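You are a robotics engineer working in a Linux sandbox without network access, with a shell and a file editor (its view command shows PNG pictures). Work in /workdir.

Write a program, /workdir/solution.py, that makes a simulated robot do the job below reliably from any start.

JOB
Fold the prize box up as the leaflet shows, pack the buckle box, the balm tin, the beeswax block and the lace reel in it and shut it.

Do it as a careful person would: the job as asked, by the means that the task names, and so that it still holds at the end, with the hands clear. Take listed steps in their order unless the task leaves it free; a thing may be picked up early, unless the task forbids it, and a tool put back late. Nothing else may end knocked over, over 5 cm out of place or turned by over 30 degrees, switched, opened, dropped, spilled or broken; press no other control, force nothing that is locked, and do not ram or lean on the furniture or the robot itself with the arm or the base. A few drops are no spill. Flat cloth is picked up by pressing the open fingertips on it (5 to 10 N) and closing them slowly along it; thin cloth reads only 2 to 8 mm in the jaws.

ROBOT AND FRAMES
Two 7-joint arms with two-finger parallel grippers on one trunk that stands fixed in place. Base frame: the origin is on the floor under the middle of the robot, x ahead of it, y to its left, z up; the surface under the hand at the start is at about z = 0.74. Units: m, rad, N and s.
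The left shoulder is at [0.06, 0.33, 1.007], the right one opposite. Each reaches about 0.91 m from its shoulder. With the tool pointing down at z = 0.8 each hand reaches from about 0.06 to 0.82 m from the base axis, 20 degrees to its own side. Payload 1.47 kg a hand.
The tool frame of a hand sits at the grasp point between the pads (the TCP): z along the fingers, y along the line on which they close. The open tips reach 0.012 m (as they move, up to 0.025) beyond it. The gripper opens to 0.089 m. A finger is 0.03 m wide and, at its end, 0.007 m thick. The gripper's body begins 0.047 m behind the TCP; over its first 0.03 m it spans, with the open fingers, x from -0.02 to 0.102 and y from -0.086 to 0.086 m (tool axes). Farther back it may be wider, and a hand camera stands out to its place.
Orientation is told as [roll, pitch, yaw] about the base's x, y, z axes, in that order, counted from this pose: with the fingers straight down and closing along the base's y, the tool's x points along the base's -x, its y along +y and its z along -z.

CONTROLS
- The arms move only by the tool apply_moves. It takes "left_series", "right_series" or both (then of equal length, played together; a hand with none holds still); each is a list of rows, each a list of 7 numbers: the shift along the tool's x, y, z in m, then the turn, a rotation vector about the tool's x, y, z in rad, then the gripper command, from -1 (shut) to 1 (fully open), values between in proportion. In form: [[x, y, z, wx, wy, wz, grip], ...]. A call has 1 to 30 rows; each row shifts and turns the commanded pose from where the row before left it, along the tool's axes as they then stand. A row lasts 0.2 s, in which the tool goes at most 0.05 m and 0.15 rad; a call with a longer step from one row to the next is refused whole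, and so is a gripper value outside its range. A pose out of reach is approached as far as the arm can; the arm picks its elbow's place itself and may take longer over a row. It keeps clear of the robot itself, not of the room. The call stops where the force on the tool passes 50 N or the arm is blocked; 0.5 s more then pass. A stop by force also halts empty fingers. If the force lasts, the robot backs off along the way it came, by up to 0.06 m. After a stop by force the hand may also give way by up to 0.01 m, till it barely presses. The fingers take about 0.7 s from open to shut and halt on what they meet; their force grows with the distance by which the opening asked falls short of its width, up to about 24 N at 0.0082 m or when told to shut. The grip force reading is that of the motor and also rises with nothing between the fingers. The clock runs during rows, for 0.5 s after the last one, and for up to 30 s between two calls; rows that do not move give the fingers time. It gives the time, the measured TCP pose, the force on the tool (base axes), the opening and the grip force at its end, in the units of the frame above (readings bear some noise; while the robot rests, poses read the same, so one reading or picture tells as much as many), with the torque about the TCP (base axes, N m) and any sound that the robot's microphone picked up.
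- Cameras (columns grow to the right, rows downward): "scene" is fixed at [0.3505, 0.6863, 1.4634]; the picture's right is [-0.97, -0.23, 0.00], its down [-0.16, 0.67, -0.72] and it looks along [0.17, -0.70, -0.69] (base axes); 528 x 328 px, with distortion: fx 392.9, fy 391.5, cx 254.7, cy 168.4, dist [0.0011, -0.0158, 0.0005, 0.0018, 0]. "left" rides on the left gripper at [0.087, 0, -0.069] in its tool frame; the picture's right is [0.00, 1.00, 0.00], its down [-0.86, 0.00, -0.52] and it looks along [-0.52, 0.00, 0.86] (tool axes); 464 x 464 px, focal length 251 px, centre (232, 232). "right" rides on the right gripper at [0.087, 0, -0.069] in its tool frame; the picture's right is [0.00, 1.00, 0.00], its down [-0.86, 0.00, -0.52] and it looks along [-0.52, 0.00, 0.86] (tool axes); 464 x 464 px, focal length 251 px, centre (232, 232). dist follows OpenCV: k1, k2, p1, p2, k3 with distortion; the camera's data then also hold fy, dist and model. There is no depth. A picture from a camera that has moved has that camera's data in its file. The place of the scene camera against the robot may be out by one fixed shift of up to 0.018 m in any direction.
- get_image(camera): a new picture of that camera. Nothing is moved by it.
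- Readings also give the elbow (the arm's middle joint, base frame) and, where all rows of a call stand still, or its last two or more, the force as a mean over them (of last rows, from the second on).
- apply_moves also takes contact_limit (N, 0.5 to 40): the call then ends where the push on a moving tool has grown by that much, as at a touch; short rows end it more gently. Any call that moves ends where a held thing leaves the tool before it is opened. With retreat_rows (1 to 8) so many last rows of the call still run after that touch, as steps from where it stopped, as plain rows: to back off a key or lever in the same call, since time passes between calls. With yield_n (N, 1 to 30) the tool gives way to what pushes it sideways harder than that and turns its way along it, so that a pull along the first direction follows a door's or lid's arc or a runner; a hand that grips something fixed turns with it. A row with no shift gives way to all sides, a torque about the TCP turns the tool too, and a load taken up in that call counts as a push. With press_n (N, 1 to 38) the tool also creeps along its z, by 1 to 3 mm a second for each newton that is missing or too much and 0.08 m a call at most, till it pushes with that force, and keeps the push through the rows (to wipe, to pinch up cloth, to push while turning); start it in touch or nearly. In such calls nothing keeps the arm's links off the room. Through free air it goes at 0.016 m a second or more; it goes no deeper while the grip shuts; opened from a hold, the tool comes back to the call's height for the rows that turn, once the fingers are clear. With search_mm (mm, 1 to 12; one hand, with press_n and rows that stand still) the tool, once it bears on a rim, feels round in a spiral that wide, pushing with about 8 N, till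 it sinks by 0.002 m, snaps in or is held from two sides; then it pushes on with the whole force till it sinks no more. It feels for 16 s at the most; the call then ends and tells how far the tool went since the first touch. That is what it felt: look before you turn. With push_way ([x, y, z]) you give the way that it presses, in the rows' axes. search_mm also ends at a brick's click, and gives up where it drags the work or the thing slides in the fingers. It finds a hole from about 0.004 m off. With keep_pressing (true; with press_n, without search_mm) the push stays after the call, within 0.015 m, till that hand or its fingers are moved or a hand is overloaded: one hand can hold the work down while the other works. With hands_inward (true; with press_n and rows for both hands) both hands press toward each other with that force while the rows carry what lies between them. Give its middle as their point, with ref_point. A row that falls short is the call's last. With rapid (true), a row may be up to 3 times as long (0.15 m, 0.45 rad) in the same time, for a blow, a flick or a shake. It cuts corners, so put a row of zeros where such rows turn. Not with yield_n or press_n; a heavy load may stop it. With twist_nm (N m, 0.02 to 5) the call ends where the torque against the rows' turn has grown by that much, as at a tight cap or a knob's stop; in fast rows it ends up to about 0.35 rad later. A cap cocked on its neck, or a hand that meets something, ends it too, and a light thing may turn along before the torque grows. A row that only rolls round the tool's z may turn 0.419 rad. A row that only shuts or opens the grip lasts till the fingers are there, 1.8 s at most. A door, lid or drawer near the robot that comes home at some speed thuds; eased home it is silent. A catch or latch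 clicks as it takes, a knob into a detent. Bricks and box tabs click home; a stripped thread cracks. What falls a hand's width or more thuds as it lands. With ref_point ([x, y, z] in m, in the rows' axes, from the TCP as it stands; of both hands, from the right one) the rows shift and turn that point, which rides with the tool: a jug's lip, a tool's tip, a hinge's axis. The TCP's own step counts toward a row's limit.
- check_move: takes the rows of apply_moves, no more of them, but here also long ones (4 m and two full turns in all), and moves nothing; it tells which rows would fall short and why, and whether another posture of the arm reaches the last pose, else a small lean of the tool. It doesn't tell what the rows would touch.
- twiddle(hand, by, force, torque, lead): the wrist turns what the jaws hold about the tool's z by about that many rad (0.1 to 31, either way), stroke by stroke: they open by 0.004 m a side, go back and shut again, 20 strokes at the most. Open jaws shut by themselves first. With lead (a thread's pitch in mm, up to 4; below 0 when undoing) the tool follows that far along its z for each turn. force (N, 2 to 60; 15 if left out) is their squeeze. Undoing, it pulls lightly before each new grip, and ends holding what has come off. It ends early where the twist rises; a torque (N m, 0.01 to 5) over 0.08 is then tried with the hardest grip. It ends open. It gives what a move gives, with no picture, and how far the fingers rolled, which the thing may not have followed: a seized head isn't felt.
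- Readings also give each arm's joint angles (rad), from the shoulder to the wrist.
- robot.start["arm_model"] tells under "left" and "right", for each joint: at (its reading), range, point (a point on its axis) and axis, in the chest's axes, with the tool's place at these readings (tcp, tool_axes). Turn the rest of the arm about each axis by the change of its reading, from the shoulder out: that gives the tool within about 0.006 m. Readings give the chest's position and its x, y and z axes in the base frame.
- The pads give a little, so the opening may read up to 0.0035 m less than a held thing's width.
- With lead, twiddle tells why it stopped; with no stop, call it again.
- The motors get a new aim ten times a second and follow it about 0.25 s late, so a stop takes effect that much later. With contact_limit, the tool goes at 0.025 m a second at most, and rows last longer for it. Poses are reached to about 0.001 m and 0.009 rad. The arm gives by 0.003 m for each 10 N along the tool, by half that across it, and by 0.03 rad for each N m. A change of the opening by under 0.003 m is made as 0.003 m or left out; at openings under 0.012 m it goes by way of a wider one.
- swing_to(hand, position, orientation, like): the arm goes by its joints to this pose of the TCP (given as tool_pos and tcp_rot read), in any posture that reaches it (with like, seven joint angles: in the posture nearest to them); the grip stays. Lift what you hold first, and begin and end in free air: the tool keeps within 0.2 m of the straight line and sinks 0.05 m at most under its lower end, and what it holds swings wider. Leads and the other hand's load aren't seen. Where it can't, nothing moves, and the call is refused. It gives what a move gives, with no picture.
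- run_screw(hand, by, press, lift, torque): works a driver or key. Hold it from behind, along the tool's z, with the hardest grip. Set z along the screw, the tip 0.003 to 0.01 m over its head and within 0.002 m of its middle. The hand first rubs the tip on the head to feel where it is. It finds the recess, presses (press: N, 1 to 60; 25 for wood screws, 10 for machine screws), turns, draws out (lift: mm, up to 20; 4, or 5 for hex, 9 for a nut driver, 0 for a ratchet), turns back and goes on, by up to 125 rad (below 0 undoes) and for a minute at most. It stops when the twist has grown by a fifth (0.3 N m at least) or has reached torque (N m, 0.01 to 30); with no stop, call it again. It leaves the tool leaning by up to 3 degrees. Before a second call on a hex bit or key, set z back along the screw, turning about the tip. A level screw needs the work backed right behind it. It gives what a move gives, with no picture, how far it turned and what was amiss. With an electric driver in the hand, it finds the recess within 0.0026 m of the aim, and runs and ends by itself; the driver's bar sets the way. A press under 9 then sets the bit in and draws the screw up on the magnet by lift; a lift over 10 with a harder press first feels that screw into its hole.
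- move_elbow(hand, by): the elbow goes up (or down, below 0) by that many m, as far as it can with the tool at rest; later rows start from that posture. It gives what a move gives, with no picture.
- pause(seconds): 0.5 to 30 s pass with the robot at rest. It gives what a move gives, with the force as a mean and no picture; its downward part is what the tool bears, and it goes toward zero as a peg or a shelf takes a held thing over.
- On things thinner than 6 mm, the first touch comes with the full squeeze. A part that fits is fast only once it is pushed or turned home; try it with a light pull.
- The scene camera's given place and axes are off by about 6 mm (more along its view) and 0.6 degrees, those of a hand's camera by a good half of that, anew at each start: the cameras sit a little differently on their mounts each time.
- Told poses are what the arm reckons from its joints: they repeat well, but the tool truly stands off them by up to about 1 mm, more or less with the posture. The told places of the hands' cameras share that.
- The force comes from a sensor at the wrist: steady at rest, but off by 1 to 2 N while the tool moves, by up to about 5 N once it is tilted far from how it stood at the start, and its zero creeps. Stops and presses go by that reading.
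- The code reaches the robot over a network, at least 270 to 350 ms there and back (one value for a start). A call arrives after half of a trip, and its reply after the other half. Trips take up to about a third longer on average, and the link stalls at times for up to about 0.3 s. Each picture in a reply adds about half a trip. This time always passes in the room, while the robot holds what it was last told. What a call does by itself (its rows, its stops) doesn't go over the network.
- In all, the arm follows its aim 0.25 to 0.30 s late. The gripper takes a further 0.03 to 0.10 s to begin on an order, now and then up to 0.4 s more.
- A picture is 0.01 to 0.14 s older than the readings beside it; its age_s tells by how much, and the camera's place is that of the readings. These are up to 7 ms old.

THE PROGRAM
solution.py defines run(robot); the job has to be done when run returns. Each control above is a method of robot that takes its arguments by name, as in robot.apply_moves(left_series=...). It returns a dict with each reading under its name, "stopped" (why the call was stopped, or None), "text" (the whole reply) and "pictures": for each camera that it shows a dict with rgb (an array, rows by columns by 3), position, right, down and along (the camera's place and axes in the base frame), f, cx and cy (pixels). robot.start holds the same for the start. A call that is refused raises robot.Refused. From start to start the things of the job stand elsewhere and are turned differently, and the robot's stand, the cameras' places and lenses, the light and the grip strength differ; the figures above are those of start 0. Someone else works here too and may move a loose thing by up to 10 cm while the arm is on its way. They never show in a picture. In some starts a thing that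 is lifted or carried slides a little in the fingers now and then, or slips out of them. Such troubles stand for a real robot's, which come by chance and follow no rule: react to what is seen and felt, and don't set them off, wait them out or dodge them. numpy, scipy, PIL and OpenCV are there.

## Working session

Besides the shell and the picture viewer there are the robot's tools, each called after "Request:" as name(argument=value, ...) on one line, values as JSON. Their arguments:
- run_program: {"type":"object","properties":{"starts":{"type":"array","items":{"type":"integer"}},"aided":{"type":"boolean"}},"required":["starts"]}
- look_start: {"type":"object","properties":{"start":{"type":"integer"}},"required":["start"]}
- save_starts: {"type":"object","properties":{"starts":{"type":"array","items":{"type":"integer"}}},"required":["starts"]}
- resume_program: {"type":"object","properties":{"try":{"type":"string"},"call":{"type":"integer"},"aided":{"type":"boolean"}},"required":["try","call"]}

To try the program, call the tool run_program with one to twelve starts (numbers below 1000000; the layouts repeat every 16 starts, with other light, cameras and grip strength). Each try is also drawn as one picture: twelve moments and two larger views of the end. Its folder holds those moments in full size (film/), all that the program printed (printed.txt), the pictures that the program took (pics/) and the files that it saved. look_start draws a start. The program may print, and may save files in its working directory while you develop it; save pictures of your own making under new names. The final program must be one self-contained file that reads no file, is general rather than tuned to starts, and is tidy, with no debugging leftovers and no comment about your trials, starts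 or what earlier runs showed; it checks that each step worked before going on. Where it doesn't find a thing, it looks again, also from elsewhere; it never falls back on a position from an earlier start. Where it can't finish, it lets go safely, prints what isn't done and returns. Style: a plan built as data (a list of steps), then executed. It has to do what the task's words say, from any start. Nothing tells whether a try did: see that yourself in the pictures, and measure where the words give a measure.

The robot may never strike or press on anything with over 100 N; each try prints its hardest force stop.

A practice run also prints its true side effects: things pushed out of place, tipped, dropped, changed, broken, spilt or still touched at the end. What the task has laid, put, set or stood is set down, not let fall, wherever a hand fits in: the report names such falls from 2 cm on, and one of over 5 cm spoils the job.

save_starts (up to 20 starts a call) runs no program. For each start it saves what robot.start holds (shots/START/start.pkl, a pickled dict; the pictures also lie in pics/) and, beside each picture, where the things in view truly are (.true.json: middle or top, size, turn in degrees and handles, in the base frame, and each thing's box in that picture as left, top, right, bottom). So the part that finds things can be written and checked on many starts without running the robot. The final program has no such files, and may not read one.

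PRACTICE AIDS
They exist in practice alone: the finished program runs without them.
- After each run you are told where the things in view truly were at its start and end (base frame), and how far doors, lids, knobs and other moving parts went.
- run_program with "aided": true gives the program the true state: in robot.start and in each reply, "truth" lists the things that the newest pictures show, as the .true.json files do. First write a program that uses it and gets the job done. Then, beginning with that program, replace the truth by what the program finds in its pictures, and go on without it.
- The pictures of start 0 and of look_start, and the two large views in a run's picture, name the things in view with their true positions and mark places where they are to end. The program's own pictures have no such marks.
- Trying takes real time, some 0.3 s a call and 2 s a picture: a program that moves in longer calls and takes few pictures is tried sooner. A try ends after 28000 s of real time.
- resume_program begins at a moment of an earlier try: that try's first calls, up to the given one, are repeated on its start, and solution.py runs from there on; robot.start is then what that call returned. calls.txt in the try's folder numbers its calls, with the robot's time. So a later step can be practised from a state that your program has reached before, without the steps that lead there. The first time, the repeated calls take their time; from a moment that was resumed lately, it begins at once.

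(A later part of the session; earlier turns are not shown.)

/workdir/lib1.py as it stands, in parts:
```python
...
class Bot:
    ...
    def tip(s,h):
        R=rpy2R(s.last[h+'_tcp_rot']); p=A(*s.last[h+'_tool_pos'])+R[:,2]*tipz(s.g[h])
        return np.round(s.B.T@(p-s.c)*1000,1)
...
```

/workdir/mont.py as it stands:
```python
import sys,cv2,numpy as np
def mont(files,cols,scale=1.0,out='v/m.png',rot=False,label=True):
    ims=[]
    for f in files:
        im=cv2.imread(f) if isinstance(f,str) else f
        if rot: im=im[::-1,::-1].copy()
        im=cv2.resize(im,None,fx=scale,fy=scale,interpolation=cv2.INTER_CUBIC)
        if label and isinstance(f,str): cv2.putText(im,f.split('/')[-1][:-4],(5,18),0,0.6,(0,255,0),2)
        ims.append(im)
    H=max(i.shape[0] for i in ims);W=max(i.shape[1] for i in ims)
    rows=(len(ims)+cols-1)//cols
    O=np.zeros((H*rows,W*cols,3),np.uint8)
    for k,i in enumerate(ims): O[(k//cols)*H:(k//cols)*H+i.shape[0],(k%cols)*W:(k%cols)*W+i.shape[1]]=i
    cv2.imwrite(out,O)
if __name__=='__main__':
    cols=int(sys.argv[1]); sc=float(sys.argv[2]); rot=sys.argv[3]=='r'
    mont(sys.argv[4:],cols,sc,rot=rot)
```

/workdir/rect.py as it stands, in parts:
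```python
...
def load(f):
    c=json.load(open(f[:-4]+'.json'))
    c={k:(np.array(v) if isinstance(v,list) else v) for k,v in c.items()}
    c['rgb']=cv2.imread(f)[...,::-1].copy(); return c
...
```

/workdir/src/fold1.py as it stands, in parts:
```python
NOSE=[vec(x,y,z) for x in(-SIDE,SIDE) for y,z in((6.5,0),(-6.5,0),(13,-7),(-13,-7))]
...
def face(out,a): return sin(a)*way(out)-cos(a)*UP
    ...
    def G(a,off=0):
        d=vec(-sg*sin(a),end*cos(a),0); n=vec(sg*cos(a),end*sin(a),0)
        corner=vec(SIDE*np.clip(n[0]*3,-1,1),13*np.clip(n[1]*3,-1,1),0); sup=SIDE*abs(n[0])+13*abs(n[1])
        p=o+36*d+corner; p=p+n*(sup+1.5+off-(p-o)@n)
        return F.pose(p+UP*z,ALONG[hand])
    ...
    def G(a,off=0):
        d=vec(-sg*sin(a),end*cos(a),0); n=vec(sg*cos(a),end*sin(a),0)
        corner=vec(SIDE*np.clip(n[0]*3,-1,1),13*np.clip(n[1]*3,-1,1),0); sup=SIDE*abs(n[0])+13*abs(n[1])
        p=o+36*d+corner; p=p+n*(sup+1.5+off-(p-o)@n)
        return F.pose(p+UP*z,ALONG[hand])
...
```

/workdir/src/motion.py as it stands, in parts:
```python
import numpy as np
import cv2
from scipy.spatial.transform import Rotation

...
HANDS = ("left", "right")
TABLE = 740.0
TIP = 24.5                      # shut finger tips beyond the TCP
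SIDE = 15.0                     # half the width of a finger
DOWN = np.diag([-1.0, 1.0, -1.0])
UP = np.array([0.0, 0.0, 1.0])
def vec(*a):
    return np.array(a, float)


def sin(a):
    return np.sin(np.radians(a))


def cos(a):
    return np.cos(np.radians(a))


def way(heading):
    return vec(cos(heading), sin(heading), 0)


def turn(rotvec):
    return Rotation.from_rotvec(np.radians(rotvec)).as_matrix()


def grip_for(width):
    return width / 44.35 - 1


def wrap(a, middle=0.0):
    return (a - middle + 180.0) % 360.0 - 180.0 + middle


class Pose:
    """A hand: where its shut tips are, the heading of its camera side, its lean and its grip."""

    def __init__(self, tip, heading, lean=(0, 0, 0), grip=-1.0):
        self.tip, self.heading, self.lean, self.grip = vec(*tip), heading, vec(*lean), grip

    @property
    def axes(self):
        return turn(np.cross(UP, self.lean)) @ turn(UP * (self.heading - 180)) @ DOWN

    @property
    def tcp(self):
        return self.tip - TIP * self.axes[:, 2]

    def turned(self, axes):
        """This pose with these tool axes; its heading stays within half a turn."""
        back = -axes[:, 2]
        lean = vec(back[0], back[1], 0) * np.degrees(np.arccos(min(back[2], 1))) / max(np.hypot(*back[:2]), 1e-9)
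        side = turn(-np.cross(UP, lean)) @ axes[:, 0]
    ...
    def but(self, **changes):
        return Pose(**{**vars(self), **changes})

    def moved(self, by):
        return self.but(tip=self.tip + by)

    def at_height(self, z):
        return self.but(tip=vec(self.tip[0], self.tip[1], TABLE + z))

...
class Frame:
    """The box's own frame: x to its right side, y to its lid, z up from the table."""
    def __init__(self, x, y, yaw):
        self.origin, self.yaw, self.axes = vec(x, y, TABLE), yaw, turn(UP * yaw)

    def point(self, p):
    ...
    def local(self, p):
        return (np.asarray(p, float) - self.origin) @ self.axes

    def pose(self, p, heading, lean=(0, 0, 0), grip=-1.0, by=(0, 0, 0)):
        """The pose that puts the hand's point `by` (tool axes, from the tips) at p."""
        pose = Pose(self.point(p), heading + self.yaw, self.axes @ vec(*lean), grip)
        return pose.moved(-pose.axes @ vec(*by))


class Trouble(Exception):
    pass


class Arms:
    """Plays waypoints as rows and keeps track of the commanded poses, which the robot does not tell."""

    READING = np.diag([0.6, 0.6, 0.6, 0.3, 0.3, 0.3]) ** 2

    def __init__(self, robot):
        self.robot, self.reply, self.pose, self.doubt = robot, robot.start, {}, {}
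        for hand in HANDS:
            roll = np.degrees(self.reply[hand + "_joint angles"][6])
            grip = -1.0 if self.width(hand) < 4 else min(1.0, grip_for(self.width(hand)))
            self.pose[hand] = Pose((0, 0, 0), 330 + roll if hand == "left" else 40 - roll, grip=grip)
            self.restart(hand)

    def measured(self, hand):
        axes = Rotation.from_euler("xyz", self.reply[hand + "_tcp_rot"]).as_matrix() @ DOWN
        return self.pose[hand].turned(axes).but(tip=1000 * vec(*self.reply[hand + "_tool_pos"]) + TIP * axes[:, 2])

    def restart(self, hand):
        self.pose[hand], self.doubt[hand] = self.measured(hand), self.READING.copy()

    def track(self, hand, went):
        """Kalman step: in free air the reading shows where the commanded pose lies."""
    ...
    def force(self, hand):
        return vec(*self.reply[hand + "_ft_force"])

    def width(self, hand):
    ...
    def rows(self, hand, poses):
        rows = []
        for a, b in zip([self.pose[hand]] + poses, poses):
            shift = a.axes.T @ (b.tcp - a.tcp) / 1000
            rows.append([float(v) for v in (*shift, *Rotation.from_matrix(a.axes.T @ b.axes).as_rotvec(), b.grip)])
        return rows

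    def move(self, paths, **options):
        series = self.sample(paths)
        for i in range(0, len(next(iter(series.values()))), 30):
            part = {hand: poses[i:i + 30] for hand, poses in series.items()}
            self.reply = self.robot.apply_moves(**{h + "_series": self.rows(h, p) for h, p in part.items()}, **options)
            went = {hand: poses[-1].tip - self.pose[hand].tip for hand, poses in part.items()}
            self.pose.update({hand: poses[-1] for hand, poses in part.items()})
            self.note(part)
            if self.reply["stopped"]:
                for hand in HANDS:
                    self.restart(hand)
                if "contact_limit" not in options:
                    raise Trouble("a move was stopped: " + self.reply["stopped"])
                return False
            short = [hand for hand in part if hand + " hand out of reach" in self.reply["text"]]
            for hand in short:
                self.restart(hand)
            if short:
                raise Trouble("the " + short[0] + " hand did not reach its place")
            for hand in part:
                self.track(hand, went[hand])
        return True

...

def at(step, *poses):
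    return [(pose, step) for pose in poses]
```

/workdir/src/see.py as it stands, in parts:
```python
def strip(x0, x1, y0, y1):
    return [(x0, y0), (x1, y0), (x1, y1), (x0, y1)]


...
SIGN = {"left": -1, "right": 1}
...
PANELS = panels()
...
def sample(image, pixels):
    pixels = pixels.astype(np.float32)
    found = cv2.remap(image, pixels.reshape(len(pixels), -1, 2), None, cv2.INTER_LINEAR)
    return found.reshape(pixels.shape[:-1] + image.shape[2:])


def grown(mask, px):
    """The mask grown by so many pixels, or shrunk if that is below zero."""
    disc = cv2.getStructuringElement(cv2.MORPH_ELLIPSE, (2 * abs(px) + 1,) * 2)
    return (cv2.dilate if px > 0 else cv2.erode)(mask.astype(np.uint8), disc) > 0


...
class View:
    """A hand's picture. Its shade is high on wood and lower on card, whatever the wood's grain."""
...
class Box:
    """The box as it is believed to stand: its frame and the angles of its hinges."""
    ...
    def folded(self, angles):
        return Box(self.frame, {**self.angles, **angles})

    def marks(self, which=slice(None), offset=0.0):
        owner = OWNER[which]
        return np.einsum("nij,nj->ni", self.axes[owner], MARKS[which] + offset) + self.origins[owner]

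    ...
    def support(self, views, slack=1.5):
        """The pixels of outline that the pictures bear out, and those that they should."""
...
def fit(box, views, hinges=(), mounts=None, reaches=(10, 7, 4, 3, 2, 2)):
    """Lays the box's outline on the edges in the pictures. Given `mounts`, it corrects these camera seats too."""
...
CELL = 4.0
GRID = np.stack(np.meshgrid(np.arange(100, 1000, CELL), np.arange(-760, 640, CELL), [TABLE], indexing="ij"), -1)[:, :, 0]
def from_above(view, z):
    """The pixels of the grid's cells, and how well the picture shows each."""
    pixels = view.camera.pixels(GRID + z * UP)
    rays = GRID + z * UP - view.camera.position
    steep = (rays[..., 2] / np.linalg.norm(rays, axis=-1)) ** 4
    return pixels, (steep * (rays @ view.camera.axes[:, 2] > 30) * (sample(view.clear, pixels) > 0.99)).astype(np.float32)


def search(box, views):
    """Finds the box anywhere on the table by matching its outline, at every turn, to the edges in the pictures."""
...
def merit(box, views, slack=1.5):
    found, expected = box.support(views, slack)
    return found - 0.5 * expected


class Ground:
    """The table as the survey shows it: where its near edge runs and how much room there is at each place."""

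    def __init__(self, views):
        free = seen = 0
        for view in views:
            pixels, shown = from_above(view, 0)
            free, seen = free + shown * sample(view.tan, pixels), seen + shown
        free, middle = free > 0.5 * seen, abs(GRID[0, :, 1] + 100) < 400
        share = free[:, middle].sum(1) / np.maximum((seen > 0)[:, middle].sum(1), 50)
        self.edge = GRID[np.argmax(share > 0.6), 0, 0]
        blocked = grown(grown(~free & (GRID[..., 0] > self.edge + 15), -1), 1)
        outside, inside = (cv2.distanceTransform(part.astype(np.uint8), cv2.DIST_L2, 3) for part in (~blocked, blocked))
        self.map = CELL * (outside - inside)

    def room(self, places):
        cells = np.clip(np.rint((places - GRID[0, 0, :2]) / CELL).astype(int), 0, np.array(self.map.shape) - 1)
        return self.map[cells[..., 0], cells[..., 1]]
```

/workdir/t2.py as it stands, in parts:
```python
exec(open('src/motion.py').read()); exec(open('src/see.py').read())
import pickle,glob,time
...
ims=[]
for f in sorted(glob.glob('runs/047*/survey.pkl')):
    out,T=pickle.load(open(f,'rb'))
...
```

```bash
cd /workdir; python - <<'E'
import json,glob,pickle
for s in range(16):
    T={}
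    for f in glob.glob(f'shots/{s}/pics/*.true.json'):
        d=json.load(open(f)); d=d if isinstance(d,list) else d.get('things',d)
        for t in d: T[t['name']]=t
    o=f"{s}: z={T['prize box']['centre'][2]} "
    for k in('buckle box','balm tin','beeswax block','lace reel'):
        if k in T:
            t=T[k]; c=t['centre']; o+=f"{k[:4]}({c[0]*1000:.0f},{c[1]*1000:.0f},{c[2]*1000:.0f}|{t.get('yaw')}) "
    print(o[:260])
print(T['buckle box'] if 'buckle box' in T else '', T['prize box'], T['prize box lid'])
E
cat runs/043*/printed.txt | tail -42 | cut -c1-170
```

```text
0: z=0.741 buck(447,219,762|69.0) balm(550,180,762|69.0) bees(586,273,761|69.0) lace(483,313,762|69.0) 
1: z=0.741 buck(593,257,762|-73.0) balm(488,224,762|-73.0) bees(518,129,761|-73.0) lace(623,162,762|-73.0) 
2: z=0.741 buck(438,113,762|73.0) balm(543,82,762|73.0) bees(572,177,761|73.0) lace(467,209,762|73.0) 
3: z=0.741 buck(661,116,762|-180.0) balm(661,226,762|-180.0) bees(561,226,761|-180.0) lace(561,116,762|-180.0) 
4: z=0.741 buck(614,404,762|-39.0) balm(546,318,762|-39.0) bees(624,255,761|-39.0) lace(693,341,762|-39.0) 
5: z=0.741 buck(633,221,762|-136.0) balm(556,300,762|-136.0) bees(484,230,761|-136.0) lace(561,152,762|-136.0) 
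6: z=0.741 buck(571,62,762|-118.0) balm(474,115,762|-118.0) bees(427,27,761|-118.0) lace(524,-26,762|-118.0) 
7: z=0.741 buck(713,156,762|-164.0) balm(683,262,762|-164.0) bees(587,235,761|-164.0) lace(616,129,762|-164.0) 
8: z=0.741 buck(703,243,762|-172.0) balm(688,352,762|-172.0) bees(589,338,761|-172.0) lace(604,229,762|-172.0) 
9: z=0.741 buck(742,161,762|126.0) balm(831,226,762|126.0) bees(772,307,761|126.0) lace(683,242,762|126.0) 
10: z=0.741 buck(504,136,762|-96.0) balm(394,147,762|-96.0) bees(384,47,761|-96.0) lace(494,36,762|-96.0) 
11: z=0.741 buck(550,165,762|-147.0) balm(491,258,762|-147.0) bees(406,204,761|-147.0) lace(466,111,762|-147.0) 
12: z=0.741 buck(571,85,762|95.0) balm(681,94,762|95.0) bees(673,194,761|95.0) lace(563,185,762|95.0) 
13: z=0.741 buck(765,209,762|-105.0) balm(659,237,762|-105.0) bees(633,141,761|-105.0) lace(739,112,762|-105.0) 
14: z=0.741 buck(624,174,762|47.0) balm(705,100,762|47.0) bees(773,173,761|47.0) lace(692,248,762|47.0) 
15: z=0.741 buck(631,281,762|-144.0) balm(566,370,762|-144.0) bees(485,311,761|-144.0) lace(550,222,762|-144.0) 
pick t=471.6 L(-126.4,-274.7,10.5) e0.8/0.1 w65 box(1,1,1) 0/0 
lift1 t=473.9 L(-126.9,-274.9,89.0) e1.0/0.1 w65 lF(0.3,-0.4,-0.8) box(1,1,1) 0/0 
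place t=479.4 L(-34.6,-25.8,14.3) e0.6/0.4 w65 box(1,1,1) 0/0 LBE=86 
place t=481.8 L(-35.6,-25.8,1.6) e2.8/0.2 w65 lF(0.8,-0.4,0.7) box(1,1,1) 0/0 stopped in row 6 (left hand): touch
open t=484.5 L(-34.8,-26.1,90.0) e0.9/0.0 w73 box(1,1,1) 0/0 
pick t=490.0 L(-67.4,-368.9,13.7) e1.1/0.3 w76 box(1,1,1) 0/0 
pick t=491.9 L(-68.5,-368.4,14.1) e0.9/0.5 w52 lF(0.2,-0.6,0.8) box(1,1,1) 0/0 
lift1 t=494.1 L(-67.8,-368.5,89.3) e0.9/0.4 w52 box(1,1,1) 0/0 
place t=499.6 L(-43.6,31.9,16.1) e1.7/0.2 w52 rF(0.9,-0.0,-0.1) box(1,1,1) 0/0 
place t=501.6 L(-42.8,32.0,4.9) e3.6/0.2 w52 box(1,1,1) 0/0 stopped in row 5 (left hand): touch
open t=504.3 L(-41.7,32.4,89.8) e1.2/0.0 w59 box(1,1,1) 0/0 
pick t=509.8 L(16.8,-314.7,12.3) e0.8/0.6 w84 box(1,1,1) 0/0 
pick t=511.7 L(17.3,-313.8,12.2) e0.4/0.2 w60 lF(0.3,0.2,2.4) box(1,1,1) 0/0 
lift1 t=513.8 L(16.7,-313.7,90.2) e0.5/0.1 w60 box(1,1,1) 0/0 
place t=519.3 L(37.5,29.7,14.6) e0.7/0.3 w60 box(1,1,1) 0/0 
place t=521.4 L(37.3,30.1,3.0) e3.1/0.2 w60 lF(0.8,-0.2,0.6) box(1,1,1) 0/0 stopped in row 5 (left hand): touch
open t=524.1 L(37.4,30.1,90.0) e0.1/0.0 w67 box(1,1,1) 0/0 
pick t=529.6 L(-42.9,-221.4,13.3) e1.0/0.3 w72 box(1,1,1) 0/0 
pick t=531.5 L(-42.8,-221.1,14.9) e0.8/0.2 w48 box(1,1,1) 0/0 
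lift1 t=533.5 L(-42.8,-221.0,90.1) e0.2/0.2 w48 box(1,1,1) 0/0 
place t=539.0 L(44.3,-24.6,17.9) e0.9/0.1 w48 box(1,1,1) 0/0 
place t=541.4 L(44.0,-24.6,5.1) e3.0/0.1 w48 lF(0.7,-0.5,0.7) box(1,1,1) 0/0 stopped in row 6 (left hand): touch
open t=544.1 L(44.3,-24.9,89.9) e0.4/0.0 w55 rF(0.8,0.4,-0.2) box(1,1,1) 0/0 
  pic left box(1,1,1) 0/0
close t=554.8 R(-0.4,75.4,159.8) e0.8/0.3 rF(0.8,0.8,-0.3) box(0,0,1) 0/0 BW=90 LID=6 
close t=558.1 R(0.7,17.2,85.8) e0.7/0.2 rF(1.3,1.6,1.0) box(1,-0,1) 0/0 RBE=90 LBE=90 LID=61 
  pic left box(1,-0,1) 0/0
round t=562.2 L(0.7,-89.1,106.7) e0.7/0.4 rF(1.0,0.7,1.0) box(1,-0,1) 0/0 
tuck t=564.3 L(-0.2,-84.9,89.6) e0.8/0.4 lF(0.3,-1.1,0.0) R(0.8,17.1,86.1) e0.8/0.1 rF(0.8,0.8,0.7) box(1,-0,1) 0/0 FL=77 
tuck t=566.0 L(0.1,-75.2,81.0) e0.7/0.3 lF(1.3,-1.4,1.0) R(-0.1,16.0,85.2) e0.5/0.2 box(1,-0,1) 0/0 BW=88 LID=66 FL=95 
tuck t=567.7 L(0.6,-76.6,69.2) e1.2/0.3 lF(0.6,-2.4,0.1) R(-0.3,12.1,77.4) e1.0/0.5 rF(1.0,1.5,2.7) box(1,-0,1) 0/0 LID=71 FL=98 
enter t=569.2 L(0.1,-78.2,60.7) e0.7/0.3 lF(0.6,-2.3,-0.1) R(0.2,7.8,72.6) e0.3/0.1 rF(-0.3,2.3,1.8) box(1,-0,1) 0/0 BW=90 LID=73 FL=101 
enter t=570.7 L(0.2,-79.3,60.2) e1.8/0.4 lF(0.6,-3.1,-0.1) R(0.2,4.0,69.1) e1.3/0.2 rF(1.1,3.5,3.7) box(1,-0,1) 0/0 LID=77 
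tuck t=574.0 L(-0.0,-92.3,39.7) e0.3/0.3 rF(1.2,0.7,1.3) box(1,-0,1) 0/0 FL=97 
press t=575.5 R(-0.2,-2.8,61.9) e0.6/0.2 rF(0.7,1.0,1.0) box(1,-0,1) 0/0 LID=83 FL=95 
press t=576.8 R(0.4,-4.0,56.2) e0.5/0.1 rF(0.3,0.6,0.8) box(1,-0,1) 0/0 LID=87 FL=93 
press t=578.1 R(-0.3,-4.7,52.4) e0.7/0.2 rF(1.0,0.3,1.1) box(1,-0,1) 0/0 LID=91 FL=90 
press t=585.0 rF(0.6,0.6,1.1) box(1,-0,1) 0/0 
free t=588.1 L(-0.0,-106.4,39.5) e0.2/0.3 R(0.4,-3.8,199.8) e1.0/0.2 box(1,-0,1) 0/0 BW=87 
free t=599.0 box(1,-0,1) 0/0 
  pic right box(1,-0,1) 0/0 LFE=90
  pic left box(1,-0,1) 0/0Traceback (most recent call last):
  File "<stdin>", line 12, in <module>
KeyError: 'prize box lid'
```

```bash
cd /workdir; grep -h -B2 -A1 "held thing" runs/*/printed.txt | cut -c1-330 | head -20; grep -h "out of reach\|fell short" runs/*/printed.txt | cut -c1-400 | head -5; grep -h "click" runs/04*/printed.txt runs/03*/printed.txt | cut -c1-200 | head -5; cat runs/043*/calls.txt | head -5 | cut -c1-200
```

```text
  pic left box(2,2,1) 0/0
  pic right box(2,2,1) 0/0
let t=156.7 lF(-0.6,-0.8,2.2) R(-2.4,-65.8,25.1) e11.1/0.4 w34 rF(0.2,-0.0,3.4) box(2,2,1) 0/0 RS=88 LS=88 IW=10 stopped in row 2 (right hand): the held thing left the tool; the commanded pose is now the measured one
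out t=158.4 lF(-0.3,-0.4,1.6) R(-2.1,-66.0,88.7) e1.3/0.0 w29 box(2,2,1) 0/0 RS=78 LS=78 RFE=79 LFE=79 FW=53 WT=60 IW=4 
--
edge t=157.3 L(2.1,50.4,9.8) e15.9/1.4 lF(-1.2,-0.7,22.9) R(0.1,-146.5,-4.6) e3.5/0.2 w58 rF(-1.0,-8.0,3.0) box(1,2,1) 0/0 
   edge at -2.5 preload 3.1 z -3.0
lift t=159.3 lF(-0.5,0.4,1.6) R(1.2,-145.4,6.8) e101.9/4.3 w56 box(2,3,2) 0/0 FW=3 WT=2 IW=2 stopped in row 3 (right hand): the held thing left the tool; the commanded pose is now the measured one
Traceback (most recent call last):
--
  File "solution.py", line 147, in move
    raise Trouble("a move was stopped: " + self.reply["stopped"])
<run_path>.Trouble: a move was stopped: stopped in row 3 (right hand): the held thing left the tool; the commanded pose is now the measured one
crease(40, 90) t=131.1 lF(0.1,0.7,17.4) R(-0.5,-98.8,64.3) e9.7/9.9 rF(-0.1,-5.4,8.3) box(2,2,1) 0/0 RFE=68 LFE=68 FW=46 IW=60 right hand out of reach, approached as far as the arm can: row 4 (row 4: the arm would meet the other arm; short by 0.004 m and 0.07 rad)
open t=132.4 lF(-0.5,0.6,17.9) R(-0.4,-95.1,62.6) e21.7/5.6 w14 rF(-0.2,-1.6,2.3) box(2,2,1) 0/0 FW=48 WT=11 IW=58 right hand out of reach, approached as far as the arm can: row 2 (row 2: the arm would meet the other arm; short by 0.003 m and 0.0 rad)
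behind t=171.2 lF(-0.8,0.2,21.4) R(-0.3,-166.2,42.6) e15.3/0.2 box(2,3,1) 0/0 right hand out of reach, approached as far as the arm can: row 7 (row 7: the arm would meet the robot's body; short by 0.015 m and 0.0 rad)
crease0 t=382.1 lF(-1.6,-4.6,12.6) R(26.3,287.3,61.8) e58.9/0.9 box(-9,-1,2) -3/0 right hand out of reach, approached as far as the arm can: row 2 (row 2: the arm is stretched; short by 0.017 m and 0.017 rad)
stand t=438.9 R(0.3,19.7,183.0) e31.2/0.3 w58 box(1,1,2) 0/0 right hand out of reach, approached as far as the arm can: row 4 (row 4: the arm would meet the other arm; short by 0.008 m and 0.0 rad)
down1 t=232.2 lF(-7.2,-18.1,37.5) R(-3.1,-58.2,12.9) e16.8/1.9 rF(4.6,17.3,9.3) box(2,-2,1) -1/0 WT=81 IW=100 heard: click, click
down1 t=240.4 lF(-4.5,-11.0,34.6) R(-0.3,-53.4,4.4) e16.5/1.6 rF(3.3,19.4,9.8) box(3,-0,1) 0/0 WT=80 IW=100 heard: click, click
1 6.8 s apply_moves
2 8.3 s apply_moves
3 13.4 s apply_moves
4 13.8 s get_image
5 17.0 s apply_moves
```

```bash
cd /workdir; for r in $(grep -l "push3" runs/*/printed.txt | tail -1); do echo $r; cut -c1-170 $r | head -36; done
```

```text
runs/034_start11/printed.txt
   edge at -2.2 preload 3.1 z -3.0
roll t=219.1 lF(-1.8,-1.2,31.1) R(0.9,-22.1,57.3) e1.5/0.1 rF(-0.4,-2.5,3.2) box(2,2,1) 0/0 RS=87 LS=87 RFE=95 LFE=97 RBE=84 LBE=82 FW=91 WT=73 IW=12 
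roll t=222.3 lF(-1.6,-1.2,31.0) R(-0.1,-29.4,12.2) e3.9/0.7 rF(0.7,2.1,3.1) box(2,2,1) 0/0 RS=91 LS=91 RFE=92 LFE=92 WT=98 IW=52 
push1 t=223.7 L(3.1,50.3,9.2) e21.4/1.5 lF(-1.6,-1.2,31.1) R(0.3,-32.5,9.5) e3.7/0.7 rF(-0.4,2.3,2.8) box(2,2,1) 0/0 IW=57 
push2 t=225.0 L(3.1,50.3,9.2) e21.4/1.5 lF(-1.7,-1.4,31.4) R(0.2,-32.8,8.8) e6.9/0.5 rF(0.8,5.3,6.2) box(2,2,1) 0/0 RFE=90 LFE=90 
push3 t=226.3 L(3.2,50.3,9.2) e21.3/1.4 lF(-2.4,-2.1,31.9) R(0.0,-33.2,8.4) e10.1/0.7 rF(1.9,9.1,9.1) box(2,2,1) 0/0 IW=59 
push4 t=227.6 L(3.2,50.3,9.3) e21.1/1.4 lF(-2.8,-4.2,32.5) R(-0.1,-33.6,7.8) e12.9/0.9 rF(3.7,11.6,11.7) box(2,2,1) 0/0 
push5 t=228.9 L(3.1,50.3,9.3) e21.0/1.2 lF(-4.7,-6.1,33.3) R(-0.2,-34.7,7.5) e15.0/1.1 rF(3.6,14.4,13.5) box(2,2,1) 0/0 FW=89 WT=97 IW=62 
push6 t=230.2 L(3.1,50.3,9.3) e20.9/1.1 lF(-4.8,-7.8,33.5) R(-0.2,-34.9,7.5) e17.7/1.5 rF(2.6,18.4,14.4) box(2,2,1) 0/0 
push7 t=231.5 L(3.2,50.3,9.4) e21.0/1.0 lF(-4.8,-9.4,34.2) R(-0.0,-35.6,7.7) e20.0/1.9 rF(4.2,23.4,12.5) box(2,2,1) 0/0 WT=95 IW=65 
push8 t=232.8 L(3.1,50.2,9.4) e21.1/1.0 lF(-4.7,-10.7,34.6) R(-0.2,-39.1,7.6) e19.4/1.7 rF(4.2,22.4,12.4) box(2,2,1) 0/0 WT=85 IW=80 
push9 t=234.1 L(3.1,50.2,9.4) e21.1/1.1 lF(-4.8,-10.8,34.8) R(-0.2,-42.1,7.6) e19.3/1.8 rF(3.8,22.7,12.4) box(2,2,1) 0/0 WT=78 IW=90 
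push10 t=235.5 L(3.1,50.1,9.4) e21.1/1.1 lF(-4.7,-10.9,34.9) R(-0.4,-46.6,7.4) e17.5/1.6 rF(3.6,20.9,10.9) box(2,2,1) 0/0 WT=71 IW=103 
push11 t=236.8 L(3.3,49.6,9.4) e21.1/1.0 lF(-6.0,-11.0,35.1) R(-0.3,-52.0,6.5) e14.6/1.6 rF(1.3,18.8,3.3) box(2,1,1) 0/0 WT=76 
push12 t=238.1 L(3.7,48.0,9.4) e21.4/1.1 lF(-4.8,-11.1,34.6) R(0.2,-53.7,6.5) e15.4/1.9 rF(1.2,22.2,-2.5) box(3,-0,1) 0/0 
down0 t=239.3 lF(-4.4,-10.9,34.4) R(0.3,-53.7,6.2) e15.9/1.7 rF(4.1,19.7,8.4) box(3,-0,1) 0/0 WT=79 
down1 t=240.4 lF(-4.5,-11.0,34.6) R(-0.3,-53.4,4.4) e16.5/1.6 rF(3.3,19.4,9.8) box(3,-0,1) 0/0 WT=80 IW=100 heard: click, click
let t=243.1 L(3.7,47.9,9.3) e21.3/1.4 lF(-1.2,-4.1,31.8) R(0.3,-45.2,6.0) e0.7/0.5 box(3,-0,1) 0/0 IW=98 
out t=245.2 lF(-1.5,-4.1,31.9) R(0.4,-72.9,56.1) e0.4/0.3 box(3,-0,1) 0/0 
seat t=246.9 lF(-1.2,-4.0,31.6) R(0.5,-72.4,53.0) e3.1/0.3 rF(2.2,-1.8,8.5) box(3,-0,1) 0/0 FW=90 
seat t=248.2 lF(-1.1,-3.8,31.4) R(0.5,-72.3,52.0) e6.1/0.4 rF(5.3,-4.2,17.1) box(3,-0,1) 0/0 WT=87 IW=92 
seat t=249.5 lF(-1.0,-3.7,31.3) R(0.4,-72.1,51.5) e9.5/0.4 rF(9.7,-7.9,29.5) box(3,-0,1) 0/0 WT=92 IW=88 
out t=251.6 lF(-1.1,-4.0,31.7) R(0.7,-72.7,79.9) e0.8/0.2 box(3,-0,1) 0/0 
  pic right box(-0,-1,1) 0/0
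```

```bash
cd /workdir; mkdir -p old; cp -r src old/src0; mv e*.py lib0.py lib1.py old/ 
python - <<'E'
s=open('src/motion.py').read()
s=s.replace("import numpy as np\nimport cv2\n","import re\nfrom collections import namedtuple\n\nimport cv2\nimport numpy as np\n")
s=s.replace('''DOWN = np.diag''','''NOSE = np.array([(x, y, z) for x in (-SIDE, SIDE) for y, z in ((6.5, 0), (-6.5, 0), (13, -7), (-13, -7))])
DOWN = np.diag''')
s=s.replace('''def wrap(''','''def tips_beyond(width):
    """How far open finger tips reach beyond shut ones."""
    return np.interp(grip_for(width), [-1, -0.5, 0, 0.5, 1], [24.5, 25, 23.3, 19.3, 12.1]) - TIP


def wrap(''')
s=s.replace('''        return pose.moved(-pose.axes @ vec(*by))
''','''        return pose.moved(-pose.axes @ vec(*by))

    def touch(self, p, normal, heading, lean=(0, 0, 0)):
        """Shut fingers that touch, at p, a face with this outward normal."""
        depth = -NOSE @ self.pose(p, heading, lean).axes.T @ (self.axes @ normal)
        share = np.exp((depth - depth.max()) / 0.7)
        return self.pose(p, heading, lean, by=share @ NOSE / share.sum())

    def pad(self, p, heading, out, width, lean):
        """Open fingers that lean toward `out`, with the tip of the pad on that side at p."""
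        side = np.sign(way(heading - 90) @ way(out))
        return self.pose(p, heading, way(out) * lean, grip_for(width), by=(0, side * width / 2, tips_beyond(width)))
''')
s=s.replace('''        self.origin, self.yaw, self.axes = vec(x, y, TABLE), yaw, turn(UP * yaw)
''','''        self.place, self.origin, self.yaw, self.axes = vec(x, y, yaw), vec(x, y, TABLE), yaw, turn(UP * yaw)
''')
s=s.replace('''robot, robot.start, {}, {}
''','''robot, robot.start, {}, {}
        self.zero = dict.fromkeys(HANDS, 0.0)
''')
s=s.replace('''        return vec(*self.reply[hand + "_ft_force"])
''','''        return vec(*self.reply[hand + "_ft_force"]) - self.zero[hand]

    def tare(self, hand):
        self.zero[hand] = self.zero[hand] + self.force(hand)
''')
a=s.index('    def move(self, paths'); b=s.index('def at(step')
s=s[:a]+'''    def move(self, paths, laden=False, **options):
        """Plays the paths; gives False where a contact_limit ended them."""
        series = self.sample(paths)
        while any(series.values()):
            part, before = {hand: poses[:30] for hand, poses in series.items()}, dict(self.pose)
            self.reply = self.robot.apply_moves(**{h + "_series": self.rows(h, p) for h, p in part.items()}, **options)
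            self.pose.update({hand: poses[-1] for hand, poses in part.items()})
            self.note(part)
            stopped = self.reply["stopped"]
            short = [hand for hand in part if hand + " hand out of reach" in self.reply["text"]]
            for hand in HANDS if stopped else short:
                self.restart(hand)
            if stopped and "left the tool" in stopped and not laden:
                row = int(re.search(r"row (\\d+)", stopped)[1])      # open fingers only grazed the card: go on
                series = self.sample({h: at(12, *series[h][row:] or series[h][-1:]) if h in series else at(5, before[h])
                                      for h in HANDS})
            elif stopped and "as much as was asked" in stopped:
                return False
            elif stopped or short:
                raise Trouble(stopped or "the " + short[0] + " hand did not reach its place")
            else:
                for hand in part:
                    self.track(hand, self.pose[hand].tip - before[hand].tip)
                series = {hand: poses[30:] for hand, poses in series.items()}
        return True

    def pause(self, seconds):
        self.reply = self.robot.pause(seconds=seconds)

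    def travel(self, hand, goal, z):
        """The path up to z over the table and across to above the goal."""
        now, z = self.pose[hand], max(z, goal.tip[2] - TABLE)
        return at(40, now.at_height(max(z, now.tip[2] - TABLE))) + at(48, goal.at_height(z))

    def note(self, part):
        pass


'''+s[b:]
open('src/motion.py','w').write(s)

s=open('src/see.py').read()
a=s.index('class Ground')
s=s[:a]+'''def locate(box, views, states, loose):
    """Fits the box's place, picks the likeliest of the states and refines it along with the loose hinges."""
    box = fit(box, views, reaches=(10, 7, 4))
    for choices in states:
        box = max([box] + [box.folded(angles) for angles in choices], key=lambda tried: merit(tried, views, 2))
    return fit(box, views, loose, reaches=(5, 4, 3, 2, 2))


def borne_out(box, views):
    found, expected = box.support(views, 2)
    return found > max(0.55 * expected, 180)


class Ground:
    """The table as the survey shows it: where its near edge runs and how much room there is at each place."""

    def __init__(self, views):
        free = seen = 0
        for view in views:
            pixels, shown = from_above(view, 0)
            red, green, blue = sample(view.rgb, pixels).transpose(2, 0, 1)
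            wood = (sample(view.tan, pixels) > 0.5) & (red - blue > 0.21 * red) | (green > 240) & (green > blue + 12)
            free, seen = free + shown * wood, seen + shown
        free, middle = free > 0.5 * seen, abs(GRID[0, :, 1] + 100) < 400
        share = free[:, middle].sum(1) / np.maximum((seen > 0)[:, middle].sum(1), 50)
        self.edge = GRID[np.argmax(share > 0.6), 0, 0]
        blocked = binary_fill_holes(grown(grown(~free & (GRID[..., 0] > self.edge + 25), -3), 3))
        self.map = CELL * (distance_transform_edt(~blocked) - distance_transform_edt(blocked))

    def room(self, places):
        cells = np.clip(np.rint((places - GRID[0, 0, :2]) / CELL).astype(int), 0, np.array(self.map.shape) - 1)
        return self.map[cells[..., 0], cells[..., 1]]


Sighting = namedtuple("Sighting", "miss place yaw")


class Thing:
    """A thing to pack: its length and width, its spot in the box and the test for its colour."""

    HEIGHT = 20.0
    RAYS = np.array([way(a)[:2] for a in range(0, 360, 15)])

    def __init__(self, name, size, spot, colour):
        self.name, self.size, self.spot, self.colour = name, vec(*size), vec(*spot), colour
        self.round = size[0] == size[1]

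    def extent(self, yaw, rays=RAYS):
        """How far it reaches from its middle along each ray."""
        if self.round:
            return np.full(len(rays), self.size[0] / 2)
        return abs(rays @ turn(UP * yaw)[:2, :2]) @ self.size / 2

    def find(self, view, level):
        """The patch of its colour that best has its shape, or None. `level` tells how high things lie at a place."""
        mask = grown(grown(self.colour(*view.rgb.transpose(2, 0, 1) + 1), 2), -2).astype(np.uint8)
        camera, found = view.camera, []
        for patch in cv2.findContours(mask, cv2.RETR_EXTERNAL, cv2.CHAIN_APPROX_SIMPLE)[0]:
            pixels = cv2.convexHull(patch)[:, 0].astype(float)
            if cv2.contourArea(pixels.astype(np.float32)) < 150:
                continue
            z = level(camera.places(pixels.mean(0), 25))
            rim = camera.places(pixels, z + self.HEIGHT)[:, :2]
            seen, foot = (rim @ self.RAYS.T).max(0), self.RAYS @ camera.position[:2]
            shrink = 1 - self.HEIGHT / (camera.position[2] - TABLE - z)
            for yaw in range(0, 1 if self.round else 180, 2):
                middle, extent = rim.mean(0), self.extent(yaw)
                for _ in range(3):
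                    top = self.RAYS @ middle + extent
                    miss = seen - np.maximum(top, foot + shrink * (top - foot))
                    middle = middle + 2 * miss @ self.RAYS / len(miss)
                found.append(Sighting(np.sqrt(np.mean(miss ** 2)), vec(*middle, TABLE + z), yaw))
        return min((seen for seen in found if seen.miss < 5), key=lambda seen: seen.miss, default=None)


THINGS = [Thing("buckle box", (66, 46), (-35, -26), lambda r, g, b: (b - r > 0.45 * b) & (b > 1.15 * g) & (b > 45)),
          Thing("balm tin", (52, 52), (-42, 32), lambda r, g, b: (r - g > 0.42 * r) & (b > 0.75 * g) & (r > 60)),
          Thing("beeswax block", (60, 36), (38, 30), lambda r, g, b: (g - b > 0.62 * g) & (r > g) & (g > 0.6 * r)),
          Thing("lace reel", (48, 48), (44, -25), lambda r, g, b: (g > 1.12 * r) & (g > 1.05 * b) & (g > 35))]


def overhead(place, heading, height=330):
    """The pose that has the hand's camera that high over the place."""
    return Frame(*place[:2], 0).pose(UP * height, heading, -13 * way(heading), by=(87, 0, -69 - TIP))


class Eyes:
    """Takes the pictures and keeps what they have shown of the table, the box and the things."""

    def __init__(self, arms):
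        self.arms, self.mounts = arms, {hand: np.zeros(6) for hand in HANDS}
        self.box, self.ground, self.things, self.loose = Box(Frame(0, 0, 0)), None, {}, []

    def view(self, hand):
        return View(hand, self.arms.robot.get_image(camera=hand)["pictures"][hand], self.mounts[hand])

    def go(self, **goals):
        z = self.box.top + 25
        self.arms.move({hand: self.arms.travel(hand, goal, z) + at(40, goal) for hand, goal in goals.items()})
        for hand in goals:
            self.arms.tare(hand)

    def aside(self, hand):
        """A pose beside the box, out of the other hand's way."""
        x, y, _ = self.box.frame.origin
        return Pose((np.clip(x, 330, 480), np.clip(y - 310 * SIGN[hand], -520, 420), TABLE + 200),
                    np.clip(self.arms.pose[hand].heading, *{"left": (330, 450), "right": (-90, 90)}[hand]))

    def over_box(self, hand, heading):
        frame = self.box.frame
        place = np.clip(frame.point((0, 60, 0))[:2], (300, -400), (560, 100))
        self.go(**{hand: overhead(place, heading + np.clip(frame.yaw, -190, -70)), OTHER[hand]: self.aside(OTHER[hand])})
        return self.view(hand)

    def survey(self):
        """Looks the whole table over."""
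        views = []
        for x in (330, 580):
            self.go(left=Pose((x, 210, TABLE + 320), 180), right=Pose((x, -260, TABLE + 320), 180))
            views += [self.view(hand) for hand in HANDS]
        self.ground = self.ground or Ground(views)
        self.box = search(self.box, views)
        for thing in THINGS:
            sightings = filter(None, (thing.find(view, self.level) for view in views))
            self.things[thing] = min(sightings, key=lambda seen: seen.miss, default=None)
        found, expected = self.box.support(views, 4)
        if found < max(0.45 * expected, 180):
            raise Trouble("the box is not to be seen")

    def calibrate(self):
        """Finds how the cameras sit on the hands, from views of the flat box from opposite sides."""
        views = [self.over_box(*how) for how in (("left", 360), ("right", 180), ("right", 0))]
        mounts = dict(self.mounts)
        box = fit(self.box, views, mounts=mounts, reaches=(12, 10, 7, 4, 3, 2, 2))
        if not borne_out(box, views):
            raise Trouble("the pictures of the box disagree")
        self.box, self.mounts = box, mounts

    def look(self, states=()):
        """Measures the box, and what lies in it, from above; looks farther afield where it isn't found."""
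        for attempt in range(4):
            views, before = [self.over_box("right", 180)], self.box
            box = locate(before, views, states, self.loose)
            if not borne_out(box, views):
                box = max(box, locate(search(box, views), views, states, self.loose), key=lambda b: merit(b, views))
            self.looked(box, views)
            if borne_out(box, views):
                self.box = box
                if np.linalg.norm(box.frame.origin - before.frame.origin) < 40:
                    self.things.update({thing: thing.find(views[0], self.level) or self.outside(thing) for thing in THINGS})
                    return
            elif attempt < 3:
                self.survey()
        raise Trouble("the box is not to be made out")

    def looked(self, box, views):
        pass

    def in_tray(self, place):
        return np.all(abs(self.box.frame.local(place)[:2]) < (90, 75))

    def outside(self, thing):
        """Where the thing was last seen, unless that was in the box."""
        seen = self.things[thing]
        return seen if seen and not self.in_tray(seen.place) else None

    def level(self, place):
        """How high a thing lies there: on the box's floor, on the board or on the table."""
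        return 3.0 if self.in_tray(place) else 12.0 if self.ground.room(place[:2]) < 0 else 0.0

    def seek(self, thing):
        """Looks straight down on the thing with the left hand's camera."""
        for _ in range(4):
            if not self.things[thing]:
                self.survey()
            before = self.things[thing]
            if before:
                self.go(left=overhead(before.place, outward("left", before.place), 260), right=self.aside("right"))
                self.things[thing] = seen = thing.find(self.view("left"), self.level)
                if seen and np.linalg.norm(seen.place - before.place) < 40:
                    return seen
        raise Trouble("the " + thing.name + " is not to be seen")
'''
s=s.replace('''OUT = {''','''OTHER = {"left": "right", "right": "left"}
OUT = {''')
s=s.replace('''    def marks(self, which''','''    @property
    def top(self):
        return max(self.marks()[:, 2].max() - TABLE, 52.0)

    def marks(self, which''')
open('src/see.py','w').write(s)
s=open('src/motion.py').read()
s=s.replace("from scipy.spatial","from scipy.ndimage import binary_fill_holes, distance_transform_edt\nfrom scipy.spatial")
s=s.replace('''DOWN = np.diag''','''SHOULDER = {"left": np.array([60.0, 330.0]), "right": np.array([60.0, -330.0])}
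WRIST = 250.0                   # up the tool from the tips
REACH = 695.0                   # of the wrist from the shoulder, on the level
DOWN = np.diag''',1)
s=s.replace('''class Pose:''','''def outward(hand, place):
    """The heading from the hand's shoulder to the place, within the range of its wrist."""
    x, y = place[:2] - SHOULDER[hand]
    return np.degrees(np.arctan2(y, x)) + (360 if hand == "left" else 0)


class Pose:''')
open('src/motion.py','w').write(s)
E
cat > src/route.py <<'E'


def placed(places, points):
    """Where points of the box's frame lie on the table, for many places (x, y, yaw) of the box at once."""
    (x, y), c, s = np.transpose(points), cos(places[..., 2:]), sin(places[..., 2:])
    return np.stack([places[..., :1] + c * x - s * y, places[..., 1:2] + s * x + c * y], -1)


def stretch(hand, wrists):
    return np.linalg.norm(wrists - SHOULDER[hand], axis=-1).max(-1) - REACH


class Station:
    """How the box has to stand for some steps: its yaw, the room around it and where the wrists must get."""

    def __init__(self, yaws, area, wrists, overhang=None):
        self.yaws, self.wrists, self.overhang = yaws, wrists, overhang
        self.area = np.vstack([np.linspace(a, b, 12) for a, b in zip(area, area[1:] + area[:1])])

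    def wants(self, ground, places):
        """By how many mm each need is missed at these places."""
        low, _, high = self.yaws
        wants = [-ground.room(placed(places, self.area)).min(-1),
                 ground.edge + 20 - placed(places, PANELS["base"][3])[..., 0].min(-1),
                 4 * np.maximum(low - places[..., 2], places[..., 2] - high)]
        for hand, points in self.wrists.items():
            wrists = placed(places, points)
            wants += [stretch(hand, wrists), 125 - wrists[..., 0].min(-1)]
        if self.overhang:
            wants.append(placed(places, [self.overhang])[..., 0, 0] - ground.edge)
        return np.array(wants)

    def goal(self, ground, frame):
        """The best place for the box, or None if it stands well enough."""
        low, best, high = self.yaws
        places = np.stack(np.meshgrid(np.arange(280, 600, 6.0), np.arange(-400, 120, 8.0), range(low, high, 4)), -1)
        places = places.reshape(-1, 3)
        wants = self.wants(ground, places)
        cost = (np.maximum(wants + 20, 0) ** 2).sum(0) / 20 + 0.4 * abs(places[:, 2] - best)
        choice = (cost + 0.03 * np.linalg.norm(places[:, :2] - frame.origin[:2], axis=1)).argmin()
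        return None if self.wants(ground, frame.place).max() < max(0, wants[:, choice].max() + 8) else places[choice]


def route(ground, box, goal):
    """Places on the way to the goal, bowed so that the box keeps clear of things and stays on the table."""
    start, outline = box.frame.place, box.frame.local(box.marks())[::4, :2]
    s = np.linspace(0, 1, 25)[:, None]
    bows = np.array([(x, y, share * (goal - start)[2]) for x in range(-60, 61, 20) for y in range(-160, 41, 20)
                     for share in (-0.25, 0, 0.25)])
    ways = start + s * (goal - start) + 4 * s * (1 - s) * bows[:, None]
    wants = [20 - ground.room(placed(ways, outline)).min(-1), ground.edge + 90 - ways[..., 0],
             stretch("left", placed(ways, [(0, -73)]))]
    return ways[((np.maximum(wants, 0) ** 2).sum(0).mean(1) + 0.2 * np.linalg.norm(bows, axis=1)).argmin()]


FRONT_NEAR = Station((-118, -90, -70), strip(-175, 175, -190, 150)[:3] + [(140, 320), (-140, 320), (-175, 150)],
                     {"left": [(-114, 0), (-75, 128), (-50, -50), (-150, 125)], "right": [(114, 0), (0, -242), (150, 125)]},
                     overhang=(0, -158))
LID_FAR = Station((-118, -90, -70), [(-110, -100), (110, -100), (180, 190), (140, 320), (-140, 320), (-180, 190)],
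                  {"left": [(-114, 205), (-150, 212), (0, -73)], "right": [(114, 205), (150, 212)]})
LID_RIGHT = Station((-200, -180, -156), [(-110, -125), (110, -125), (140, 250), (40, 370), (-40, 370), (-140, 250)],
                    {"left": [(0, -190), (-45, 35), (45, 35), (0, 123)], "right": [(0, 485), (0, 50), (125, 60)]})
E
cat > src/skills.py <<'E'


ACROSS = {"left": 450, "right": 90}     # headings at which the jaws close along the box's x
ALONG = {"left": 540, "right": 0}       # and along its y, with the camera away from the other hand
FRONT, BACK = (0, -76.5), (0, 76.5)


def skin(hinge, out, *panels, off=0.0):
    """Follows (length, fold) pairs from a hinge on the table; gives the point on the outer face and its normal."""
    point, angle = vec(*hinge[:2], 1.5), 0.0
    for length, fold in panels:
        angle += fold
        point = point + length * (cos(angle) * way(out) + sin(angle) * UP)
    normal = sin(angle) * way(out) - cos(angle) * UP
    return point + (1.5 + off) * normal, normal


class Hands:
    """What the hands can do to the box and the things, wherever the eyes last saw them."""

    def __init__(self, arms, eyes):
        self.arms, self.eyes, self.move = arms, eyes, arms.move

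    @property
    def frame(self):
        return self.eyes.box.frame

    def angle(self, panel):
        return self.eyes.box.angles[panel]

    def expect(self, angles):
        """Tells the eyes how these panels should now stand, and that they may spring."""
        self.eyes.box = self.eyes.box.folded(angles)
        self.eyes.loose = list(dict.fromkeys(self.eyes.loose + list(angles)))

    def travel(self, hand, goal, z=None):
        return self.arms.travel(hand, goal, z or self.eyes.box.top + 25)

    def press(self, poses, force, **meanwhile):
        """Sets shut fingers down on the card and has them push with that force."""
        self.move({**meanwhile, **{hand: self.travel(hand, pose) + at(30, pose.moved(25 * UP)) + at(8, pose.moved(5 * UP))
                                   for hand, pose in poses.items()}})
        rest = {hand: self.arms.force(hand)[2] for hand in poses}
        deeper = dict.fromkeys(poses, 5 + force / 3.5)
        for _ in range(4):
            self.move({hand: at(4, self.arms.pose[hand].moved(-mm * UP)) for hand, mm in deeper.items()})
            deeper = {hand: min(6, (force + rest[hand] - self.arms.force(hand)[2]) / 2.5) for hand in poses}
            if max(deeper.values()) < 0.06 * force:
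                break

    def hold(self, hand, spot, lean, heading, force, **meanwhile):
        self.press({hand: self.frame.touch((*spot, 3), UP, heading, lean)}, force, **meanwhile)

    def drag(self, places):
        """Slides the open blank along under a finger tip of each hand, by a good part of a quarter turn at most."""
        places = places[abs(places[:, 2] - places[0, 2]) < 72]
        middle, stands = Frame(*places[len(places) // 2]), {}
        for hand, spot in (("left", (-30, -20)), ("right", (55, 230))):
            heading = outward(hand, middle.point((*spot, 0))) - middle.yaw
            lean = next((lean for lean in range(8, 28, 2) if
                         stretch(hand, placed(places, [spot - WRIST * sin(lean) * way(heading)[:2]])).max() < 0), 28)
            stands[hand] = (*spot, 3), UP, heading, -lean * way(heading)
        self.press({hand: self.frame.touch(*stand) for hand, stand in stands.items()}, 9)
        sunk = {hand: self.arms.pose[hand].tip - self.frame.touch(*stand).tip for hand, stand in stands.items()}
        self.move({hand: at(1e3, *[Frame(*place).touch(*stand).moved(sunk[hand]) for place in paced(places)])
                   for hand, stand in stands.items()})
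        self.eyes.box = Box(Frame(*places[-1]), self.eyes.box.angles)
        self.move({hand: at(4, self.arms.pose[hand].at_height(12)) for hand in HANDS})

    def pinch(self, **meanwhile):
        """The left hand takes the box by its front wall."""
        pose = self.frame.pose((0, -73.2, 18), ALONG["left"], grip=grip_for(36))
        self.move({"left": self.travel("left", pose) + at(20, pose), **meanwhile})
        self.move({"left": at(5, pose.but(grip=grip_for(18)), *[pose.but(grip=-1)] * 3)})
        if not 1.5 < self.arms.width("left") < 14:
            raise Trouble("the front wall is not between the fingers")

    def unpinch(self):
        pose = self.arms.pose["left"].but(grip=grip_for(36))
        self.move({"left": at(5, pose, pose, pose) + at(25, pose.at_height(75))})

    def swing(self, places):
        """Slides the box along by its front wall."""
        self.pinch(right=self.travel("right", Pose((330, -480, TABLE + 200), 45)))
        self.move({"left": at(1e3, *[Frame(*place).pose((0, -73.2, 18.5), ALONG["left"]) for place in paced(places)])},
                  laden=True)
        self.eyes.box = Box(Frame(*places[-1]), self.eyes.box.angles)
        self.unpinch()

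    def catch(self, hand, pad, edge, out, push, holder, lying=True):
        """Feels with the outer pad for the edge of a panel while the other hand holds the box.

        Gives how far out of its place the edge was felt, and how far beyond it the pad is now aimed."""
        arms, u, other = self.arms, way(out), OTHER[hand]
        start = pad(edge + 8 * u)
        self.hold(other, *holder, **{hand: self.travel(hand, start) + at(30, start.moved(25 * UP))})
        rest, width = arms.force(hand), (start.grip + 1) * 44.35
        self.move({hand: at(8, start.moved(7 * UP)) + at(3, start),
                   other: at(2, arms.pose[other].moved(arms.force(other) * (1, 1, 0) / 2.6))})
        if not lying:
            return 0.0, 3.0
        edge, aim = edge + UP * max(0, (arms.force(hand) - rest)[2] - 4) / 3.3, -2.0
        for _ in range(5):
            self.move({hand: at(3, pad(edge + 8 * u), pad(edge + aim * u)) if aim == -2 else at(3, pad(edge + aim * u))})
            felt = (arms.force(hand) - rest) @ self.frame.axes @ u
            if felt > push - 1.5:
                bite = (arms.measured(hand).tip - arms.pose[hand].tip) @ self.frame.axes @ u + (arms.width(hand) - width) / 2
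                self.felt(aim + bite, bite)
                return aim + bite, bite
            aim -= min(4, (push - felt) / 2)
        raise Trouble("no edge was felt")

    def felt(self, *a):
        pass

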